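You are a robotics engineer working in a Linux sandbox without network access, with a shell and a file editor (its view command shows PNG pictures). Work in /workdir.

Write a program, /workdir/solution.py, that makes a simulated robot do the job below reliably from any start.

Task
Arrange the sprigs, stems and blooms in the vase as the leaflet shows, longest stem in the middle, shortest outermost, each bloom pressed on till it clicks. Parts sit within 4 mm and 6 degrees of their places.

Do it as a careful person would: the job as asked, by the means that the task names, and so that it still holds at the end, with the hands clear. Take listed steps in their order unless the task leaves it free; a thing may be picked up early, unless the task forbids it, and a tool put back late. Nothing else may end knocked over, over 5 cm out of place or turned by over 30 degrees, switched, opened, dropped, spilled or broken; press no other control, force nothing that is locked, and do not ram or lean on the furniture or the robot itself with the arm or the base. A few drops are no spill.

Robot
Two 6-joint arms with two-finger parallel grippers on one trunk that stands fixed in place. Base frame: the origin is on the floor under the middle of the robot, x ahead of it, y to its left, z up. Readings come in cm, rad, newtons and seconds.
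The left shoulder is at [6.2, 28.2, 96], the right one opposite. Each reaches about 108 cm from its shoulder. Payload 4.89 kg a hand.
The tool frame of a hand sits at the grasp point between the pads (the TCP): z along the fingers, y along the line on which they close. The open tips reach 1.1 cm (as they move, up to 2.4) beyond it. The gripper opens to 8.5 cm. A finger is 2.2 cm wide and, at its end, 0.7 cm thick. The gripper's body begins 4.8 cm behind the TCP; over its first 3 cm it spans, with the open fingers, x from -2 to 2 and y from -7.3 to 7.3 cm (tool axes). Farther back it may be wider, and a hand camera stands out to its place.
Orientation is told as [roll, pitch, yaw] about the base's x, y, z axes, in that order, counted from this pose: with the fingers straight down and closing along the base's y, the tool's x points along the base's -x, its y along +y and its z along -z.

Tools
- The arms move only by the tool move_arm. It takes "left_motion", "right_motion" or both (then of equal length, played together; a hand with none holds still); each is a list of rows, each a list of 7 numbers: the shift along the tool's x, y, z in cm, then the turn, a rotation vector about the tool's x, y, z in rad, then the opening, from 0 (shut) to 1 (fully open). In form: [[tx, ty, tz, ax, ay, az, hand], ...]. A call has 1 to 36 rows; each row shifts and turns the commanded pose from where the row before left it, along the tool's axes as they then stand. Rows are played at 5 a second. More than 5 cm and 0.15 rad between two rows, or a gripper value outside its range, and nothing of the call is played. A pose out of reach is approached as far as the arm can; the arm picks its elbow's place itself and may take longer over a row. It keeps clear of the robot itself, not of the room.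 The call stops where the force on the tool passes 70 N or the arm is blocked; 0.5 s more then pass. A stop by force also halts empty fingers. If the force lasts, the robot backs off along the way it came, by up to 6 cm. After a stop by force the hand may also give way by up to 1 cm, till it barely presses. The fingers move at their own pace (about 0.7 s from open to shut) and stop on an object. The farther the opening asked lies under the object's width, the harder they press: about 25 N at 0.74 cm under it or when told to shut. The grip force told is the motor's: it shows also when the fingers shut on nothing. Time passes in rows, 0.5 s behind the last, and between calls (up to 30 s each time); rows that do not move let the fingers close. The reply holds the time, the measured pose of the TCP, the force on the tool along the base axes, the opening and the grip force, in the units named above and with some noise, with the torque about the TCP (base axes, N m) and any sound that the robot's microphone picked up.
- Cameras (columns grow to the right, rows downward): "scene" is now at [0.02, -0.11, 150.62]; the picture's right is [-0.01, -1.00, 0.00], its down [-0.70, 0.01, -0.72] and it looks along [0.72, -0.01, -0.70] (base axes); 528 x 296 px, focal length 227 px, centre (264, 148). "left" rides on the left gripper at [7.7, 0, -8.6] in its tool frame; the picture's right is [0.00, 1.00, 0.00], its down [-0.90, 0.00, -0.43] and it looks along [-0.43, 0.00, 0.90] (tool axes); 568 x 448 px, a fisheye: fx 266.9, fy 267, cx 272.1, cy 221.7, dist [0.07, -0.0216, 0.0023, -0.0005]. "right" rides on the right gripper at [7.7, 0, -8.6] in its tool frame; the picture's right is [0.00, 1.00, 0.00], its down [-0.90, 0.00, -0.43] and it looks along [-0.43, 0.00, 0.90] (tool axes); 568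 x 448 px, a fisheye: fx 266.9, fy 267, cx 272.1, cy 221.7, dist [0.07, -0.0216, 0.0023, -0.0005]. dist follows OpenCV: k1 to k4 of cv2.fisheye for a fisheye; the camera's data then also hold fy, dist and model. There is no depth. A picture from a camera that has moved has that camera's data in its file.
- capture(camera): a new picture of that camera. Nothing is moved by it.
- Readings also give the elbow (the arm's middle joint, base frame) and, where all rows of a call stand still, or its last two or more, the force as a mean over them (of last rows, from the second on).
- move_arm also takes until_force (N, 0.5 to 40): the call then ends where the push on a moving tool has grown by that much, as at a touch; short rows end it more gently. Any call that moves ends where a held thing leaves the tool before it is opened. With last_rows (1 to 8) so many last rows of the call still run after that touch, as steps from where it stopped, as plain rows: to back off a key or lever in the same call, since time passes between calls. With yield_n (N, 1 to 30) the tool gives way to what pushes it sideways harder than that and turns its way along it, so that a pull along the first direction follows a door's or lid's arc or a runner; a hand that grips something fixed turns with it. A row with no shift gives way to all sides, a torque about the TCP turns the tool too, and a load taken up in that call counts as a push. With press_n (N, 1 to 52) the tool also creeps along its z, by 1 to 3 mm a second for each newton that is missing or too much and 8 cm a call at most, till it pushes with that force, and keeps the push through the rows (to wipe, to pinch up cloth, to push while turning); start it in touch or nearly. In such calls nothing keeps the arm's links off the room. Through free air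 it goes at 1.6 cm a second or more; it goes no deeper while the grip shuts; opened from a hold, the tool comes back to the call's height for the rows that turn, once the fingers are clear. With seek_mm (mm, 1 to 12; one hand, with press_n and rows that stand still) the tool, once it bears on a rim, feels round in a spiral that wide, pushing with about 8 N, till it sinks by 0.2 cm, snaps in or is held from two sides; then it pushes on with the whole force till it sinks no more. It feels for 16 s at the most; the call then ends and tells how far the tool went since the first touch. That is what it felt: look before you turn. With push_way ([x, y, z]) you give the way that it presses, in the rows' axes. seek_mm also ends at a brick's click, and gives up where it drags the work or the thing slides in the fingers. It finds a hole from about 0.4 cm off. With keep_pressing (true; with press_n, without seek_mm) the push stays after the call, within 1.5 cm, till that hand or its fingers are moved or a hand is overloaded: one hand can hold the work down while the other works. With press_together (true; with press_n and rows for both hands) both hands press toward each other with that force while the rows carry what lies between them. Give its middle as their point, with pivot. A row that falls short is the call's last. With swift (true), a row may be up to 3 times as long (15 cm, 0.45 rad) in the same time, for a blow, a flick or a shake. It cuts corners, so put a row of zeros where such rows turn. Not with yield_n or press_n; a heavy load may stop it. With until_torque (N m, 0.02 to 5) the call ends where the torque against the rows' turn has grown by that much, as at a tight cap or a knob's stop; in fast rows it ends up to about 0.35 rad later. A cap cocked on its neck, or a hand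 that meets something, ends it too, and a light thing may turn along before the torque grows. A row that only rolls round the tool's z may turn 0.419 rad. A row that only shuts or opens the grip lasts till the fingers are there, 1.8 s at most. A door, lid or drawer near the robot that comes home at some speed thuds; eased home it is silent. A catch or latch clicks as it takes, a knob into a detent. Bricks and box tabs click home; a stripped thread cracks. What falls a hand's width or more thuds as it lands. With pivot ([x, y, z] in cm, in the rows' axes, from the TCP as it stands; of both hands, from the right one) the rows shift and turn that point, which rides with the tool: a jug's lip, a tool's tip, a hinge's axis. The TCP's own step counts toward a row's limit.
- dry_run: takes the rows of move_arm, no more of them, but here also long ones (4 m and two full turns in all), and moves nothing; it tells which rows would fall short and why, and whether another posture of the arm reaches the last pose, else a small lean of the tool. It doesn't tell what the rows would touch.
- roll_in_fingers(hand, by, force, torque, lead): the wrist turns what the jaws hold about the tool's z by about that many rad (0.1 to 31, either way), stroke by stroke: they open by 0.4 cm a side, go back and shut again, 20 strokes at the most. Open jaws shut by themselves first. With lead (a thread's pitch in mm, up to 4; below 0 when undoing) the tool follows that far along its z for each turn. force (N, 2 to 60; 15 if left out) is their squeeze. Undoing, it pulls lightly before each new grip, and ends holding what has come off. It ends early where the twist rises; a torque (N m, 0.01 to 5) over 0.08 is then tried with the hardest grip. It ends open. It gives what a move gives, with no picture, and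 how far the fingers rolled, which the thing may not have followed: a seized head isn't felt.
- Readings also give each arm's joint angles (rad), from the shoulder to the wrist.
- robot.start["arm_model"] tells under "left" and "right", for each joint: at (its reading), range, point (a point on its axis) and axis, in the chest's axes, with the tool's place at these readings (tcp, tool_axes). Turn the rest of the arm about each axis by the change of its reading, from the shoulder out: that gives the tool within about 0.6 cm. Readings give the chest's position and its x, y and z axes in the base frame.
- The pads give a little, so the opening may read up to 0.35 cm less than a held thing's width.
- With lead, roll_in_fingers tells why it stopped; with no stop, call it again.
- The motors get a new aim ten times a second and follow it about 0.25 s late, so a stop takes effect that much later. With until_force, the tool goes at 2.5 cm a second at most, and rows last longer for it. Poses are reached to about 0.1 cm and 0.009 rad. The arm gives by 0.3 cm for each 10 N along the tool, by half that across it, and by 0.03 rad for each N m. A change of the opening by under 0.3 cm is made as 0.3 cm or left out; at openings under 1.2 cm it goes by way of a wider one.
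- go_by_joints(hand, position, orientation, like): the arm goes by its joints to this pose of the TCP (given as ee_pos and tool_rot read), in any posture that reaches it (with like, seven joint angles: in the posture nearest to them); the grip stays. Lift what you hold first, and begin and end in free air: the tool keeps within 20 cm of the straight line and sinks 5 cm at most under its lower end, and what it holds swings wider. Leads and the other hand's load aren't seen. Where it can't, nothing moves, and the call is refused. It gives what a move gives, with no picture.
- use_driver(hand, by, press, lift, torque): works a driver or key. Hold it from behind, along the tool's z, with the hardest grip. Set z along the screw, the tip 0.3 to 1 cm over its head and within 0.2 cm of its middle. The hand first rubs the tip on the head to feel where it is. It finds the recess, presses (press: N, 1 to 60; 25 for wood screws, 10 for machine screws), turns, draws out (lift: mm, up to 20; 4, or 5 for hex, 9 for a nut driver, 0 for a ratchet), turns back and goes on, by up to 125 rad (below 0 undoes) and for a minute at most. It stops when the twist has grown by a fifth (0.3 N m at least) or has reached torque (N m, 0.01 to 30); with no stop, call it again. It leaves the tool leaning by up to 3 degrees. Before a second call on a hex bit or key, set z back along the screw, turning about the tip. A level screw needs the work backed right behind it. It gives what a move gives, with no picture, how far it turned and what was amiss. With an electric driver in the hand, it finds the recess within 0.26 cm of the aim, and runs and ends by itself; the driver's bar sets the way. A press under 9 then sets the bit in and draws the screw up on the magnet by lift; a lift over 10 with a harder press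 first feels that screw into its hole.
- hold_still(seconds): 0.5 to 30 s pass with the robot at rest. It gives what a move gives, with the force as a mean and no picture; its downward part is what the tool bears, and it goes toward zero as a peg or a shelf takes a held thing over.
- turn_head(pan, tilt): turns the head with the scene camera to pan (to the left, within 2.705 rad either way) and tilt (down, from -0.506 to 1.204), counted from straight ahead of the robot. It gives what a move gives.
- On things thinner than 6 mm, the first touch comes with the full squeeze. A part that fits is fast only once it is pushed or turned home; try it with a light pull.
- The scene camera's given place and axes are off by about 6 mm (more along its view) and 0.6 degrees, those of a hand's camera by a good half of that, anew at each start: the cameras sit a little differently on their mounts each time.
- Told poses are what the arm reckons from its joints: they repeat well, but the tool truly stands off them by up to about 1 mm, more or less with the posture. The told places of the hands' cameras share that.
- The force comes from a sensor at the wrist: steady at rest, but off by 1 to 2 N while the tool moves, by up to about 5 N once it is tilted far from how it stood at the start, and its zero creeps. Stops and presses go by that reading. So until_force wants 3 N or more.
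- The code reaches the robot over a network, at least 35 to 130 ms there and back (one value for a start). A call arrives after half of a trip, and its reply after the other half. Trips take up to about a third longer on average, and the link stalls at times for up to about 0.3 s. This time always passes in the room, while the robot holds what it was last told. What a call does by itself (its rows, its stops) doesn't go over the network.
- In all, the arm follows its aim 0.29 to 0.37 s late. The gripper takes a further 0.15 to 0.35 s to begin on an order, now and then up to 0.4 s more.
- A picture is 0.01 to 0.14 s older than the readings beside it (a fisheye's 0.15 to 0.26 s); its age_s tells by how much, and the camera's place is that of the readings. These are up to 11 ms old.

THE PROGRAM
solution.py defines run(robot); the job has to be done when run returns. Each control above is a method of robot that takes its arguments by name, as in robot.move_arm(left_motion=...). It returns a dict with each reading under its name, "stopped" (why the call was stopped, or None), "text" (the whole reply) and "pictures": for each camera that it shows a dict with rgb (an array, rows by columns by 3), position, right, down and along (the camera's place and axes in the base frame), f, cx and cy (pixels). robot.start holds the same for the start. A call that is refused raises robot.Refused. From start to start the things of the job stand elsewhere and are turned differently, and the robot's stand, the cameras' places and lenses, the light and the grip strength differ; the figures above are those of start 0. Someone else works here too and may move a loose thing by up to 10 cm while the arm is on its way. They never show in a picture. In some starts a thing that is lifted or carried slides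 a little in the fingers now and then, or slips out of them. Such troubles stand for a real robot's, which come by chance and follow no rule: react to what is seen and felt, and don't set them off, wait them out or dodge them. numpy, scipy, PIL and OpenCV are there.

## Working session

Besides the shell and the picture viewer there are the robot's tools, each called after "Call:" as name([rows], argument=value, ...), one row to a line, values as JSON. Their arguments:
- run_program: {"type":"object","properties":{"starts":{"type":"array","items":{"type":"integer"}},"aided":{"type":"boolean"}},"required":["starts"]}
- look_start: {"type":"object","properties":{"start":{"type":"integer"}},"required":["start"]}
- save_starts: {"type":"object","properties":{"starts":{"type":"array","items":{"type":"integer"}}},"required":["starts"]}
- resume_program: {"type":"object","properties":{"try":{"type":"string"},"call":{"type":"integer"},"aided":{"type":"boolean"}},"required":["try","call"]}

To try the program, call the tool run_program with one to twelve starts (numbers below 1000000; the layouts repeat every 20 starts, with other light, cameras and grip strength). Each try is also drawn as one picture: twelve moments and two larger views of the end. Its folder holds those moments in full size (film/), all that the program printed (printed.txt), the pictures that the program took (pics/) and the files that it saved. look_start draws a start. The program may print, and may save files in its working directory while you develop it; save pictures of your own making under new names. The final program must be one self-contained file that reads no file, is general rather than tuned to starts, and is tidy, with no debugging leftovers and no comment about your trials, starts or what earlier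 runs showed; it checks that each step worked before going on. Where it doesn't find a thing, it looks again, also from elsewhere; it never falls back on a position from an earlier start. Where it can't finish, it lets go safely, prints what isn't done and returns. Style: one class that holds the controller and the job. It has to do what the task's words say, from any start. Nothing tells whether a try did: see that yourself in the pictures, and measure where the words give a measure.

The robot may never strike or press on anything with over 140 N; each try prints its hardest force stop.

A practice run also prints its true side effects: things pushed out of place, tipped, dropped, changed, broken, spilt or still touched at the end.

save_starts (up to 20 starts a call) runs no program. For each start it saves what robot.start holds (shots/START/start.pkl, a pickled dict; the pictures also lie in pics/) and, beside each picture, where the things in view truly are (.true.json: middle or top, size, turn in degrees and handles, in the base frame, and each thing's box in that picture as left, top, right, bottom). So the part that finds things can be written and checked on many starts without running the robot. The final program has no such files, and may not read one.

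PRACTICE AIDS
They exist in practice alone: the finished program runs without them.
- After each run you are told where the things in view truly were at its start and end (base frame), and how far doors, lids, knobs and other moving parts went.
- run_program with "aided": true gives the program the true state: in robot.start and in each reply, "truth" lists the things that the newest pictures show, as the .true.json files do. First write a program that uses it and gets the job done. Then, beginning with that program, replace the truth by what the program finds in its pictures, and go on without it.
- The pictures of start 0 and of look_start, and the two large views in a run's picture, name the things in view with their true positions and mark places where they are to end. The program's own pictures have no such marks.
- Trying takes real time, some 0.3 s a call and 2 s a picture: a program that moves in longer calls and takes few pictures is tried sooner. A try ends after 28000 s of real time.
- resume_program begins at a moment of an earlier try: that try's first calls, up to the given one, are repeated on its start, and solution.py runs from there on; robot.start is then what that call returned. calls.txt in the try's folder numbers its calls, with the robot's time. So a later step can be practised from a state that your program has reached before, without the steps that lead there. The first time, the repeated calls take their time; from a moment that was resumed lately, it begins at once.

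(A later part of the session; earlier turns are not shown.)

```bash
cd /workdir && cat src/00_head* src/10_init* src/20_arms* src/30_cam*
```

```text
"""Arranges sprigs, stems and blooms in the vase as the leaflet shows.

Lengths are in cm and angles in rad. A pose is a 4 x 4 matrix in the base frame.
A part is a line: its foot, and the axis that points up once it stands in the vase.
"""
from types import SimpleNamespace

import cv2
import numpy as np
from scipy import ndimage
from scipy.optimize import least_squares
from scipy.spatial import cKDTree
from scipy.spatial.transform import Rotation

HANDS = ("left", "right")
OTHER = {"left": "right", "right": "left"}
AHEAD, LEFT, UP = np.eye(3)

# The arm (right one; the left is its mirror image) and the gripper.
SHOULDER = np.array([6.0, -42.0, 96.0])
UPPER_ARM, FOREARM, WRIST_SIDE, WRIST_AHEAD, TOOL = 42.5, 39.2, 13.4, 10.0, 24.2
JOINT_LOW = np.array([-1.2, -1.0, 0.22, -0.9, 0.4, -3.0])
JOINT_HIGH = np.array([1.4, 1.85, 2.6, 4.5, 2.74, 3.0])
PARKED = np.array([-0.1, -0.1, 1.75, 1.85, 1.57, -0.1])
FULL_GAP = 8.5
MARGIN = 1.8
ROW_SHIFT, ROW_TURN = 4.7, 0.143
JAW_PLAY, IDLE_GAP = 1.4, 1.9
APPROACH, LIFT, HOVER = 5.5, 5.0, 1.5
HAND_OVER_COST = 2.0
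TOUCH_FORCE, ROD_FORCE, PRESS_FORCE, PUSH_FORCE = 3.3, 6.0, 19.0, 33.0
NUDGE_GAP, NUDGE_RUN = 3.4, 1.8
PATIENCE = 3600  # seconds after which no new attempt is begun

# The kit.
USUAL_TABLE, TALLEST, LYING = 75.0, 12.0, 6.0
VASE_HALF = np.array([10.0, 3.8, 3.25])
HOLES = np.array([[x, 1.8, 0] for x in (-8, -4, 0, 4, 8)] + [[x, -2.2, 0] for x in (-6, 0, 6)])
HOLE_DEPTH, HOLE_PLAY, SOCKET = 4.0, 0.15, 0.8
LEAN = 0.06  # how far a stem can lean in its hole
STROKES = {"sprig": 2.6, "stem": 2.4, "bloom": SOCKET}  # how far the hand brings a part in
BOARD_TOP = 0.9
ROD_RADIUS, PIN = 0.25, 0.9
STALK = 6.4
LENGTHS = {"sprig": 10.9, "bloom": 3.8, "short": 11.3, "medium": 14.3, "long": 17.3}
CUP = np.array([[1.25, 1.68, 1.82, 2.1, 2.45, 2.9, 3.25, 3.6, 3.75],  # a bloom's heights and radii
                [0.7, 1.88, 2.1, 2.28, 2.33, 2.26, 2.05, 1.63, 1.2]]).T
CUP_MIDDLE, CUP_RADIUS, NECK_RADIUS = 2.55, 2.43, 0.425
UPRIGHT = 0.29  # how far off its place a bloom may be left
COLOURS = {  # hue and its tolerance in degrees, least saturation
    "green": (130, 50, 0.22), "red": (0, 10, 0.5), "orange": (18, 12, 0.52),
    "yellow": (42, 18, 0.52), "pink": (-20, 20, 0.3), "purple": (-93, 20, 0.3)}
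LEAFLET = [  # the leaflet's steps in their order: kind, name and hole
    ("sprig", "sprig", 6), ("sprig", "sprig", 5), ("sprig", "sprig", 7),
    ("stem", "short", 0), ("stem", "short", 4), ("bloom", "pink", 0), ("bloom", "red", 4),
    ("stem", "medium", 1), ("stem", "medium", 3), ("bloom", "yellow", 1), ("bloom", "purple", 3),
    ("stem", "long", 2), ("bloom", "orange", 2)]
WORKPLACE = np.array([[54.0, -56.0], [122.0, 68.0]])


def unit(v):
    return v / np.maximum(np.linalg.norm(v, axis=-1, keepdims=True), 1e-12)


def pose(rotation=np.eye(3), position=np.zeros(3)):
    rotation, position = np.asarray(rotation), np.asarray(position)
    result = np.zeros(np.broadcast_shapes(rotation.shape[:-2], position.shape[:-1]) + (4, 4))
    result[..., :3, :3], result[..., :3, 3], result[..., 3, 3] = rotation, position, 1
    return result


def carry(frame, points):
    """Points given in a frame (or in each of several), seen from outside it."""
    moved = np.atleast_2d(points) @ np.swapaxes(frame[..., :3, :3], -1, -2) + frame[..., None, :3, 3]
    return moved[..., 0, :] if np.ndim(points) == 1 else moved


def shifted(frame, by):
    return pose(frame[..., :3, :3], frame[..., :3, 3] + by)


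def turn(vector):
    return Rotation.from_rotvec(vector).as_matrix()


def swing(start, end):
    """The least rotation that takes one direction into another."""
    normal = np.cross(start, end)
    return turn(unit(normal) * np.arctan2(np.linalg.norm(normal), start @ end))


def angle(a, b):
    return np.arccos(np.clip(np.sum(a * b, axis=-1), -1, 1))


def line_frame(foot, axis):
    """A pose with its origin at the foot and its z along the axis."""
    side = unit(np.cross(UP if abs(axis[2]) < 0.9 else AHEAD, axis))
    return pose(np.c_[side, np.cross(axis, side), axis], foot)


def changed(thing, **values):
    return SimpleNamespace(**{**vars(thing), **values})


def combinations(*values):
    return [grid.ravel() for grid in np.meshgrid(*values, indexing="ij")]


def distances(a, b):
    squares = (a * a).sum(-1)[..., :, None] + (b * b).sum(-1)[..., None, :] - 2 * a @ np.swapaxes(b, -1, -2)
    return np.sqrt(np.maximum(squares, 0))


class FlowerArranger:
    """The controller of both arms, their cameras, and the job."""

    def __init__(self, robot):
        self.robot = robot
        self.state = robot.start
        self.random = np.random.default_rng(0)
        self.opening = {hand: min(self.gap(hand) / FULL_GAP, 1.0) for hand in HANDS}
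        self.held = dict.fromkeys(HANDS)
        self.lens = {hand: robot.start["pictures"][hand] for hand in HANDS}
        self.mount = {hand: np.linalg.inv(self.tool(hand)) @ self.told_frame(self.lens[hand]) for hand in HANDS}
        self.lens_fix = {hand: np.eye(4) for hand in HANDS}
        self.table = USUAL_TABLE
        self.unexplored = TALLEST
        self.leaflet = self.leaflet_box(pose(position=[90, 5, self.table]), 60)
        self.vase = None
        self.boards = {}
        self.clicked = False
        self.parts = [SimpleNamespace(kind=kind, name=name, hole=hole, length=LENGTHS.get(name, LENGTHS["bloom"]),
                                      frame=None, in_hand=None, last_seen=None, placed=False, clicked=False,
                                      upright=False, misses=[], by_leaves=False)
                      for kind, name, hole in LEAFLET]

    # ---------------------------------------------------------------- the things' shapes

    @staticmethod
    def part_balls(part, frame):
        """Balls that cover a part."""
        if part.kind == "bloom":
            around = np.arange(10) * np.pi / 5
            balls = [(1.45 * np.cos(a), 1.45 * np.sin(a), 2.65, 1.02) for a in around]
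            balls += [(0, 0, 0.4, 0.45), (0, 0, 1.1, 0.55), (0, 0, 2.5, 1.3)]
        elif part.kind == "sprig":
            balls = [(0, 0, height, 0.3) for height in np.arange(0.25, STALK, 0.5)]
            balls += [(0, 0, 7.2, 0.9), (0, 0, 8.6, 1.9), (0, 0, 9.8, 1.3)]
        else:
            balls = [(0, 0, height, 0.32) for height in np.linspace(0.25, part.length - 0.25, int(part.length / 0.6))]
        balls = np.array(balls, float)
        return np.c_[carry(frame, balls[:, :3]), balls[:, 3]]

    def stem_of(self, bloom):
        return next(part for part in self.parts if part.kind == "stem" and part.hole == bloom.hole)

    def mouth_of(self, part):
        """A part's frame as it is about to go into its hole or onto its stem."""
        height = self.stem_of(part).length - HOLE_DEPTH if part.kind == "bloom" else 0
        return self.vase @ pose(position=HOLES[part.hole] + height * UP)

    def place_of(self, part):
        return shifted(self.mouth_of(part), -(SOCKET if part.kind == "bloom" else HOLE_DEPTH) * UP)

    def over_table(self, points):
        """How far points lie inside the stretch of the table that the boards mark out."""
        blooms, stems = (self.boards[name][0][0][:3, 3] for name in ("blooms", "stems"))
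        x, y = points[..., 0], points[..., 1]
        return np.min([x - blooms[0] + 11, y - blooms[1] + 13, stems[1] + 13 - y], axis=0)

    @staticmethod
    def leaflet_box(foot, half_width=21.0):
        """A box that covers the leaflet, which leans back from the middle of its foot along that pose's x."""
        half = np.array([9.0, half_width, 14.3])
        return foot @ pose(turn(0.35 * LEFT)) @ pose(position=half * [1, 0, 1]), half

    def boxes(self):
        """The leaflet, the boards with their rails, and the vase as boxes: poses and half sizes."""
        boxes = [self.leaflet] + [box for board in self.boards.values() for box in board]
        if self.vase is not None:
            boxes.append((shifted(self.vase, -VASE_HALF[2] * UP), VASE_HALF))
        return boxes

    # ---------------------------------------------------------------- the arms' geometry

    @staticmethod
    def forward(hand, joints):
        """For rows of joint angles: the tool's poses, and balls (x, y, z, radius) that cover the links."""
        q = np.atleast_2d(joints).T[..., None]
        out = np.cos(q[0]) * AHEAD + np.sin(q[0]) * LEFT
        side = np.cross(UP, out)

        def leaning(by):
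            return np.sin(by) * out + np.cos(by) * UP

        elbow = SHOULDER + UPPER_ARM * leaning(q[1])
        wrist = elbow + FOREARM * leaning(q[1] + q[2])
        pitch = q[1] + q[2] - q[3]
        link = leaning(pitch + np.pi / 2)
        knee = wrist + WRIST_SIDE * side
        z = np.cos(q[4]) * side - np.sin(q[4]) * leaning(pitch)
        x = -np.cos(q[5]) * link - np.sin(q[5]) * np.cross(z, link)
        tool = pose(np.stack([x, np.cross(z, x), z], -1), knee + WRIST_AHEAD * link + TOOL * z)
        balls = [(elbow + (wrist - elbow) * t, 6.5 - 1.5 * t) for t in np.linspace(0, 1, 9)]
        balls += [(elbow + 13.8 * side, 8.0), (wrist + 6 * side, 4.8), (knee, 5.0),
                  (knee - 3.5 * link, 4.8), (knee + 5 * link, 4.6)]
        links = np.stack([np.c_[centre, np.full(len(centre), radius)] for centre, radius in balls], 1)
        if hand == "left":
            mirror = np.array([1.0, -1.0, 1.0, 1.0])
            return tool * mirror * mirror[:, None], links * mirror
        return tool, links

    @staticmethod
    def inverse(hand, tools):
        """The joint angles for each pose of the tool, NaN where it is out of reach."""
        tools = np.reshape(tools, (-1, 4, 4))
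        if hand == "left":
            mirror = np.array([1.0, -1.0, 1.0, 1.0])
            tools = tools * mirror * mirror[:, None]
        x, z = tools[:, :3, 0], tools[:, :3, 2]
        centre = tools[:, :3, 3] - TOOL * z - SHOULDER
        with np.errstate(invalid="ignore"):
            base = np.arctan2(centre[:, 1], centre[:, 0]) - np.arcsin(WRIST_SIDE / np.hypot(*centre[:, :2].T))
            out = np.c_[np.cos(base), np.sin(base), 0 * base]
            pitch = np.arctan2(-(z * out).sum(1), -z[:, 2])
            link = np.cos(pitch)[:, None] * out - np.sin(pitch)[:, None] * UP
            wrist = centre - WRIST_AHEAD * link
            far, high = (wrist * out).sum(1), wrist[:, 2]
            elbow = np.arccos((far ** 2 + high ** 2 - UPPER_ARM ** 2 - FOREARM ** 2) / (2 * UPPER_ARM * FOREARM))
            lift = np.arctan2(far, high) - np.arctan2(FOREARM * np.sin(elbow), UPPER_ARM + FOREARM * np.cos(elbow))
            roll = np.arctan2((x * np.cross(link, z)).sum(1), -(x * link).sum(1))
            joints = np.c_[base, lift, elbow, lift + elbow - pitch, angle(z, np.cross(UP, out)), roll]
            joints[~np.all((joints > JOINT_LOW) & (joints < JOINT_HIGH), axis=1)] = np.nan
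        return joints

    @staticmethod
    def strain(joints):
        """How far postures are from an easy one."""
        return np.abs(joints - PARKED) @ [0, 0, 0.1, 0.3, 0.3, 0.15]

    @staticmethod
    def tip_reach(gap):
        """How far the finger tips lie beyond the TCP."""
        return np.sqrt(5.72 ** 2 - (gap / 2 - 0.55) ** 2) - 3.32

    def hand_balls(self, gap):
        """Balls in the tool's frame that cover the gripper and, as the last four, its camera."""
        tip, pad = self.tip_reach(gap), gap / 2
        finger = [(0.75, pad + 0.37, tip - 0.35, 0.38), (0.25, pad + 0.37, tip - 0.35, 0.38)]
        finger += [(0.45, pad + 0.68, tip - back, 0.7) for back in (1.3, 2.3, 3.3)]
        finger += [(0.5, pad + 0.9, tip - 4.6, 1.0), (0.8, pad / 2 + 1.2, tip / 2 - 5.7, 1.15),
                   (0.0, 2.0, -7.2, 2.4), (0.9, 0.0, -6.1, 1.4)]
        finger += map(tuple, np.linspace((0.55, pad + 2.3, tip - 5.1, 1.08), (0.75, 5.9, -7.3, 1.35), 5))
        balls = {(sx * x, sy * y, z, radius) for x, y, z, radius in finger for sx in (-1, 1) for sy in (-1, 1)}
        body = [(0, 0, z, radius) for z, radius in ((-11.2, 4.1), (-15, 4.2), (-19.5, 4.6), (-24.2, 5), (-27.7, 4.8))]
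        body += [(-4.3, y, z, 1.8) for y in (-0.9, 0.9) for z in (-9.5, -11.5)] + [(5, 0, -11.8, 1.8)]
        camera = [(x, y, z, 2.0) for x, z in ((7.4, -10.4), (9.2, -9.5)) for y in (-1, 1)]
        return np.array(sorted(balls) + body + camera)

    def arm_balls(self, hand, joints, gap=None, load=True):
        """For rows of joint angles: all balls of the arm, the hand and, if asked, what it holds."""
        tools, links = self.forward(hand, joints)
        local = self.hand_balls(self.gap(hand) if gap is None else gap)
        if load and self.held[hand]:
            local = np.vstack([self.part_balls(self.held[hand], self.held[hand].in_hand), local])
        radii = np.broadcast_to(local[:, 3:], (len(tools), len(local), 1))
        return np.concatenate([links, np.concatenate([carry(tools, local[:, :3]), radii], -1)], 1)

    # ---------------------------------------------------------------- clearances

    @staticmethod
    def between(balls, others):
        """The least distance between two sets of balls, for each row of sets."""
        if not others.shape[-2]:
            return np.full(len(balls), np.inf)
        balls, others = balls.astype(np.float32), others.astype(np.float32)
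        others = np.broadcast_to(others, (len(balls),) + others.shape[-2:])
        least = []
        for first in range(0, len(balls), 64):
            a, b = balls[first:first + 64], others[first:first + 64]
            origin = a[:, -1:, :3]
            gaps = distances(a[..., :3] - origin, b[..., :3] - origin) - a[..., 3, None] - b[:, None, :, 3]
            least.append(gaps.min((1, 2)))
        return np.concatenate(least) if least else np.zeros(0)

    @staticmethod
    def from_box(balls, frame, half):
        beyond = np.abs(carry(np.linalg.inv(frame), balls[..., :3])) - half
        return np.linalg.norm(np.maximum(beyond, 0), axis=-1) + np.minimum(beyond.max(-1), 0) - balls[..., 3]

    def from_fixtures(self, balls):
        """The distance from the boxes, and from the table or the unexplored space over it."""
        gaps = balls[..., 2] - self.table - self.unexplored - balls[..., 3]
        for frame, half in self.boxes():
            gaps = np.minimum(gaps, self.from_box(balls, frame, half))
        return gaps.min(-1)

    def standing_balls(self, without=()):
        """The balls of all parts whose places are known and that no hand holds."""
        balls = [self.part_balls(part, part.frame) for part in self.parts
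                 if part.frame is not None and not any(part is skipped for skipped in without)]
        return np.vstack(balls + [np.zeros((0, 4))])

    def from_things(self, balls, without=()):
        return np.minimum(self.from_fixtures(balls), self.between(balls, self.standing_balls(without)))

    def room(self, postures):
        """The clearance of both arms (rows of 2 x 6 angles) from the things and from each other."""
        balls = []
        for index, hand in enumerate(HANDS):
< truncated lines 312-376 >
...(off) < 0.3

    def set_gap(self, hand, gap):
        opening = float(np.clip(gap / FULL_GAP, 0, 1))
        if opening != self.opening[hand]:
            self.opening[hand] = opening
            self.play({hand: []}, rest=1)

    def spaced(self, start, end, fineness=1):
        """Postures on the line between two, as far apart as a row may go."""
        share = np.linspace(0, 1, 25)
        line = start + share[:, None, None] * (end - start)
        cost = np.abs(np.diff(line, axis=0)).max((1, 2)) / 0.2
        for index, hand in enumerate(HANDS):
            tools = self.forward(hand, line[:, index])[0]
            steps = np.linalg.inv(tools[:-1]) @ tools[1:]
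            cost = np.maximum(cost, np.linalg.norm(steps[:, :3, 3], axis=1) / ROW_SHIFT)
            cost = np.maximum(cost, Rotation.from_matrix(steps[:, :3, :3]).magnitude() / ROW_TURN)
        total = np.r_[0, np.cumsum(cost + 1e-9)]
        marks = np.linspace(0, total[-1], int(total[-1] * fineness) + 2)[1:]
        return start + np.interp(marks, total, share)[:, None, None] * (end - start)

    def route(self, start, goal, effort):
        """Corner postures of a free way for both arms, or None. An arm that is at its goal stays there."""
        ends = np.array([start, goal])
        end_room = self.room(ends)
        moving = np.abs(goal - start).max(1) > 1e-6

        def free_part(a, b):
            line = self.spaced(a, b, 3)
            away = np.abs(line[:, None] - ends).max(3)
            away = np.concatenate([away, away.max(2, keepdims=True)], 2)
            needed = np.minimum(MARGIN, (end_room - 0.15 + 4 * away).min(1))
            fine = np.all(self.room(line) >= needed, axis=1)
            return line if fine.all() else line[:fine.argmin()]

        def free(a, b):
            line = free_part(a, b)
            return len(line) > 0 and np.allclose(line[-1], b)

        if free(start, goal):
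            return [goal]
        trees = [[[end]] + [[end, step] for step in self.retreats(end, moving) if free(end, step)] for end in ends]
        joined = sorted(((a, b) for a in trees[0] for b in trees[1]),
                        key=lambda pair: np.abs(np.diff(pair[0] + pair[1][::-1], axis=0)).max((1, 2)).sum())
        way = next((a + b[::-1] for a, b in joined if free(a[-1], b[-1])), None)
        for attempt in range(effort):
            if way:
                break
            mix = self.random.dirichlet([0.6, 0.6, 0.6], 2)
            aim = mix[:, :1] * start + mix[:, 1:2] * goal + mix[:, 2:] * PARKED + self.random.normal(0, 0.25, (2, 6))
            aim = np.where(moving[:, None], np.clip(aim, JOINT_LOW + 0.1, JOINT_HIGH - 0.1), start)
            grown = {}
            for side in (attempt % 2, 1 - attempt % 2):
                branch = min(trees[side], key=lambda way: np.abs(way[-1] - aim).sum())
                line = free_part(branch[-1], aim)
                if len(line) < 2:
                    break
                grown[side] = branch + [line[-1]]
                trees[side].append(grown[side])
                if len(grown) == 2 and np.allclose(line[-1], aim):
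                    way = grown[0] + grown[1][-2::-1]
                aim = line[-1]
        if not way:
            return None
        corners, at = [], 0
        while at < len(way) - 1:
            at = next(later for later in range(len(way) - 1, at, -1) if later == at + 1 or free(way[at], way[later]))
            corners.append(way[at])
        return corners

    def retreats(self, posture, moving):
        """Postures with the moving hands drawn back or raised."""
        options = []
        for back, rise in ((0, 7), (6, 0), (5, 9), (12, 3), (9, 17), (20, 10)):
            option = posture.copy()
            for index in np.flatnonzero(moving):
                tool = self.backed(self.forward(HANDS[index], posture[index])[0][0], back)
                tries = self.inverse(HANDS[index], shifted(tool, rise * UP - np.outer((0, 3, 6, 10), AHEAD)))
                option[index] = next((joints for joints in tries if np.isfinite(joints[0])), option[index])
            if np.any(option != posture):
                options.append(option)
        return options

    def travel(self, goals, rest=1, effort=400):
        """Brings one or both hands to joint angles by a free way. Tells whether they got there."""
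        start = np.array([self.joints(hand) for hand in HANDS])
        goal = np.array([goals.get(hand, start[index]) for index, hand in enumerate(HANDS)])
        corners = self.route(start, goal, effort)
        if corners is None:
            return False
        legs = [self.spaced(a, b) for a, b in zip([start] + corners, corners)]
        line = np.concatenate([np.concatenate([leg, leg[-1:]]) for leg in legs])[:-1]
        tools = {hand: self.forward(hand, line[:, index])[0] for index, hand in enumerate(HANDS) if hand in goals}
        if not self.play({hand: self.rows(hand, way) for hand, way in tools.items()}, rest):
            return False
        return all(np.linalg.norm(self.tool(hand)[:3, 3] - way[-1, :3, 3]) < 1 for hand, way in tools.items())

    def park(self, hand):
        """Takes a hand out of the way."""
        return np.abs(self.joints(hand) - PARKED).max() < 0.45 or self.travel({hand: PARKED})

    def bring(self, hand, joints):
        """Brings one hand to joint angles with the other one out of the way."""
        self.park(OTHER[hand])
        return self.travel({hand: joints}, rest=2)

    # ---------------------------------------------------------------- cameras

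    @staticmethod
    def told_frame(picture):
        axes = Rotation.from_matrix(np.c_[picture["right"], picture["down"], picture["along"]])
        return pose(axes.as_matrix(), picture["position"])

    @staticmethod
    def lens_pixels(lens, local):
        """Where points given in a fisheye camera's frame appear in its picture."""
        off_axis = np.hypot(local[..., 0], local[..., 1]) + 1e-9
        theta = np.minimum(np.arctan2(off_axis, local[..., 2]), 1.5)
        scale = theta * np.polyval([*lens["dist"][::-1], 1], theta ** 2) / off_axis
        return local[..., :2] * scale[..., None] * [lens["f"], lens["fy"]] + [lens["cx"], lens["cy"]]

    def pixels(self, view, points):
        return self.lens_pixels(view.lens, (points - view.frame[:3, 3]) @ view.frame[:3, :3])

    @staticmethod
    def rays(view, pixels):
        lens = view.lens
        flat = (pixels - np.array([lens["cx"], lens["cy"]])) / [lens["f"], lens["fy"]]
        radius = theta = np.linalg.norm(flat, axis=-1, keepdims=True)
        for _ in range(6):
            theta = radius / np.polyval([*lens["dist"][::-1], 1], theta ** 2)
        return np.concatenate([unit(flat) * np.sin(theta), np.cos(theta)], -1) @ view.frame[:3, :3].T

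    def sample(self, view, image, points):
        """The values of an image of this view at a two-dimensional array of points."""
        at = self.pixels(view, points).astype(np.float32)
        return cv2.remap(image, at[..., 0], at[..., 1], cv2.INTER_LINEAR)

    def take(self, hand):
        """A new picture of a hand's camera, with neutral things made grey."""
        picture = self.robot.capture(camera=hand)["pictures"][hand]
        return self.make_view(hand, picture)

    def make_view(self, hand, picture):
        rgb = picture["rgb"].astype(np.float32)
        brightest = rgb.max(-1)
        neutral = rgb[(brightest > 60) & (brightest < 245) & (rgb.min(-1) > 0.72 * brightest)]
        if len(neutral):
            rgb /= np.median(neutral / neutral.mean(-1, keepdims=True), axis=0)
        told = self.told_frame(picture)
        return SimpleNamespace(
            hand=hand, lens=picture, rgb=rgb, told=told, frame=told @ self.lens_fix[hand],
            green=rgb @ np.float32([-0.6, 1, -0.4]), labels=self.label(rgb), outside={},
            screens=np.vstack([self.arm_balls(hand, self.joints(hand), load=False)[0, :-4], self.screen(OTHER[hand])]))

    def screen(self, hand):
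        """The balls with which an arm blocks the other hand's sight; the slit between shut fingers counts as closed."""
        return self.arm_balls(hand, self.joints(hand), self.gap(hand) * (self.gap(hand) > 1), load=False)[0]

    @staticmethod
    def label(rgb):
        """Each pixel's index in COLOURS, or -1."""
        hue, saturation, value = np.moveaxis(cv2.cvtColor(cv2.GaussianBlur(rgb, (0, 0), 0.8), cv2.COLOR_RGB2HSV), -1, 0)
        hues, tolerances, saturations = np.float32(list(COLOURS.values())).T
        off = np.abs((hue[..., None] - hues + 180) % 360 - 180)
        nearest = off.argmin(-1)
        fits = (off.min(-1) < tolerances[nearest]) & (saturation > saturations[nearest]) & (saturation * value > 9)
        return np.where(fits, nearest, -1).astype(np.int8)

    def boxed_off(self, eyes, points):
        """For each eye and each point: whether a board or the vase lies between them."""
        hidden = np.zeros(eyes.shape[:-1] + points.shape[:-1], bool)
        for frame, half in self.boxes()[1:]:
            start = carry(np.linalg.inv(frame), eyes)[..., None, :]
            way = carry(np.linalg.inv(frame), points) - start + 1e-9
            near, far = np.sort([(side * (half - 0.15) - start) / way for side in (-1, 1)], axis=0)
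            hidden = hidden | (near.max(-1).clip(0) < far.min(-1).clip(max=1))
        return hidden

    @staticmethod
    def blocked(eyes, points, balls):
        """For each eye and each point: whether one of the balls lies between them."""
        sight = points - eyes[..., None, :]
        far = np.linalg.norm(sight, axis=-1)[..., None]
        centres = balls[..., :3] - eyes[..., None, :]
        along = (sight / far) @ np.swapaxes(centres, -1, -2)
        reach = (centres ** 2).sum(-1) - balls[..., 3] ** 2
        return np.any((along > 0) & (along < far) & (along ** 2 > reach[..., None, :]), -1)

    @staticmethod
    def in_picture(lens, at, border=6):
        height, width = lens["rgb"].shape[:2]
        inside = np.all((at > border) & (at < [width - border, height - border]), -1)
        return inside & (np.linalg.norm(at - [lens["cx"], lens["cy"]], axis=-1) < 1.1 * lens["f"] - border)

    def open_to(self, view, points):
        """Which points lie in the picture and are hidden neither by the robot nor by a box."""
        eye, seen = view.frame[:3, 3], self.in_picture(view.lens, self.pixels(view, points))
        seen[seen] = ~self.blocked(eye, points[seen], view.screens) & ~self.boxed_off(eye, points[seen])
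        return seen

    def screened(self, views, parts):
        """The views, with what lies behind these parts taken for hidden."""
        balls = [self.part_balls(part, part.frame) for part in parts if part.frame is not None]
        return [changed(view, screens=np.vstack([view.screens] + balls)) for view in views]

    def viewpoints(self, hand, points, elevations, ranges, without):
        """Free postures from which a hand's camera faces the points, the camera's places, and how clear its sight is."""
        azimuth, elevation, far, aside, roll = combinations(
            np.radians(np.arange(0, 360, 15)), np.radians(elevations), ranges, (0.05, 0.4),
            np.radians([-120, -90, -60, -30, 0, 30, 60, 90, 120, 180]))
        sight = -np.c_[np.cos(elevation) * np.cos(azimuth), np.cos(elevation) * np.sin(azimuth), np.sin(elevation)]
        right = np.c_[np.sin(azimuth), -np.cos(azimuth), 0 * azimuth]
        axes = np.stack([right, np.cross(sight, right), sight], -1)
        axes = axes @ turn(np.outer(roll, UP)) @ turn(np.outer(-aside, AHEAD))
        cameras = pose(axes, points.mean(0) - far[:, None] * sight)
        joints = self.inverse(hand, cameras @ np.linalg.inv(self.mount[hand] @ self.lens_fix[hand]))
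        keep = np.all((joints > JOINT_LOW + 0.12) & (joints < JOINT_HIGH - 0.12), axis=1)
        joints, cameras = joints[keep], cameras[keep]
        own, eyes, other = self.arm_balls(hand, joints), cameras[:, :3, 3], OTHER[hand]
        lens = self.lens[hand]
        seen = self.in_picture(lens, self.lens_pixels(lens, carry(np.linalg.inv(cameras), points)), 25)
        seen &= ~self.blocked(eyes, points, own[:, :-4] + [0, 0, 0, 0.15])
        seen &= ~self.blocked(eyes, points, self.screen(other))
        seen &= ~self.blocked(eyes, points, self.standing_balls(without))
        seen &= ~self.boxed_off(eyes, points)
        keep = seen.mean(1) >= 0.5
        keep[keep] = np.minimum(self.from_things(own[keep]),
                                self.between(own[keep], self.arm_balls(other, self.joints(other))[0]) - 0.5) > MARGIN + 0.4
        joints, eyes, seen = joints[keep], eyes[keep], seen[keep]
        cluttered = self.blocked(eyes, 2 * points - eyes[:, None], self.standing_balls(without) + [0, 0, 0, 0.4])
        return joints, eyes, (seen * (1 - 0.4 * cluttered)).mean(1)

    def look(self, hand, points, count, elevations, ranges, axis=None, without=(), apart=0.9, beside=()):
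        """Pictures of the points from several sides, or sides of an axis, other than those of the views beside."""
        joints, eyes, seen = self.viewpoints(hand, points, elevations, ranges, without)
        middle = points.mean(0)
        cost = 6 * (1 - seen) + 0.05 * np.linalg.norm(eyes - middle, axis=1) + self.strain(joints)
        cost += self.random.uniform(0, 0.3, len(cost))
        flatten = np.eye(3)
        if axis is not None:
            endwise = np.abs(unit(eyes - middle) @ axis)
            cost += np.where(endwise < 0.85, 2 * endwise ** 2, np.inf)
            flatten -= np.outer(axis, axis)
        sights, views = unit((eyes - middle) @ flatten), []
        for _ in range(count + 6):
            if len(views) == count or not np.isfinite(cost).any():
                break
            total = cost + 0.5 * np.abs(joints - self.joints(hand)).max(1)
            for view in [*beside, *views]:
                sine = np.linalg.norm(np.cross(sights, unit((view.frame[:3, 3] - middle) @ flatten)), axis=1)
                total += 6 * np.maximum(apart - np.arcsin(sine.clip(0, 1)), 0)
            best = total.argmin()
            if self.travel({hand: joints[best]}, rest=2, effort=50):
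                views.append(self.take(hand))
                cost += np.maximum(1 - np.abs(joints[:, 5] - joints[best, 5]), 0) * (count > 3)
            else:
                cost += 3 * np.maximum(1 - angle(unit(eyes - middle), unit(eyes[best] - middle)) / 0.8, 0)
            cost[np.abs(joints - joints[best]).max(1) < 0.3] = np.inf
        return views

    def look_round(self, points, elevations, ranges, without):
        """Gives views of upright things from several sides: first those of the nearer hand, then those of both."""
        views = []
        for hand in sorted(HANDS, key=lambda hand: np.linalg.norm(self.tool(hand)[:3, 3] - points[0])):
            self.park(OTHER[hand])
            views += self.look(hand, points, 2, elevations, ranges, axis=UP, without=without, apart=1.1, beside=views)
            yield views
```

```bash
cd /workdir && sed -n 120,200p src/20_arms.py
```

```text
    def from_things(self, balls, without=()):
        return np.minimum(self.from_fixtures(balls), self.between(balls, self.standing_balls(without)))

    def room(self, postures):
        """The clearance of both arms (rows of 2 x 6 angles) from the things and from each other."""
        balls = []
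        for index, hand in enumerate(HANDS):
            still = not np.ptp(postures[:, index], axis=0).any()
            balls.append(self.arm_balls(hand, postures[:1 if still else None, index]))
        gaps = [np.minimum(self.from_things(arm), (arm[:, -40:, 0] - 20).min(1)) for arm in balls]
        for index, hand in enumerate(HANDS):
            if self.held[hand]:
                gaps[index] = np.minimum(gaps[index], MARGIN + self.over_table(balls[index][:, 20]))
        gaps.append(self.between(*sorted(balls, key=len, reverse=True)) - 0.5)
        return np.stack(np.broadcast_arrays(*gaps), 1)

    # ---------------------------------------------------------------- moving

    def tool(self, hand):
        rotation = Rotation.from_euler("xyz", self.state[hand + "_tool_rot"]).as_matrix()
        return pose(rotation * [-1, 1, -1], self.state[hand + "_ee_pos"])

    def joints(self, hand):
        return np.delete(self.state[hand + "_joint angles"], 2)

    def gap(self, hand):
        return self.state[hand + "_finger_gap"]

    def rows(self, hand, tools):
        """Rows that lead from the present pose through the given ones."""
        path = np.concatenate([[self.tool(hand)], tools])
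        steps = np.linalg.inv(path[:-1]) @ path[1:]
        turns = Rotation.from_matrix(steps[:, :3, :3]).as_rotvec()
        return np.c_[steps[:, :3, 3], turns, np.full(len(steps), self.opening[hand])].tolist()

    def play(self, motions, rest=0, **options):
        """Plays rows for one or both hands. Tells whether they ran without a stop."""
        motions = {hand: rows + [[0.0] * 6 + [self.opening[hand]]] * rest for hand, rows in motions.items()}
        for first in range(0, max(map(len, motions.values())), 36):
            self.state = self.robot.move_arm(
                **{hand + "_motion": rows[first:first + 36] for hand, rows in motions.items()}, **options)
            heard = [line for line in self.state["text"].splitlines() if line.startswith("heard")]
            self.clicked |= any("snap" in line or "click" in line for line in heard)
            if self.state["stopped"]:
                return False
        return True

    def straight(self, hand, goal, step=ROW_SHIFT):
        """Evenly spaced poses on the straight way from the tool to a goal."""
        start = self.tool(hand)
        shift = goal[:3, 3] - start[:3, 3]
        twist = Rotation.from_matrix(goal[:3, :3] @ start[:3, :3].T).as_rotvec()
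        count = int(max(np.linalg.norm(shift) / step, np.linalg.norm(twist) / ROW_TURN)) + 1
        share = np.arange(1, count + 1)[:, None] / count
        return pose(turn(share * twist) @ start[:3, :3], start[:3, 3] + share * shift)

    def slide(self, hand, goal, step=ROW_SHIFT, rest=0, **options):
        return self.play({hand: self.rows(hand, self.straight(hand, goal, step))}, rest, **options)

    def settle(self, hand, goal, point=np.zeros(3)):
        """Brings a point of the tool exactly to where a near goal has it. Tells whether it got there.

        The arm leaves out very small steps, so each correction goes by way of a short rise.
        """
        free = self.slide(hand, goal, 0.7, rest=1)
        for corrections_left in range(5, -1, -1):
            off = carry(goal, point) - carry(self.tool(hand), point)
            log('   settle', off)
            if not free or not corrections_left or np.linalg.norm(off[:2]) < 0.045:
                break
            free = self.play({hand: self.rows(hand, shifted(self.tool(hand), 0.7 * off + [0.35 * UP, 0 * UP]))}, rest=1)
        return free and np.linalg.norm(off) < 0.3

    def set_gap(self, hand, gap):
        opening = float(np.clip(gap / FULL_GAP, 0, 1))
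        if opening != self.opening[hand]:
            self.opening[hand] = opening
            self.play({hand: []}, rest=1)

    def spaced(self, start, end, fineness=1):
```

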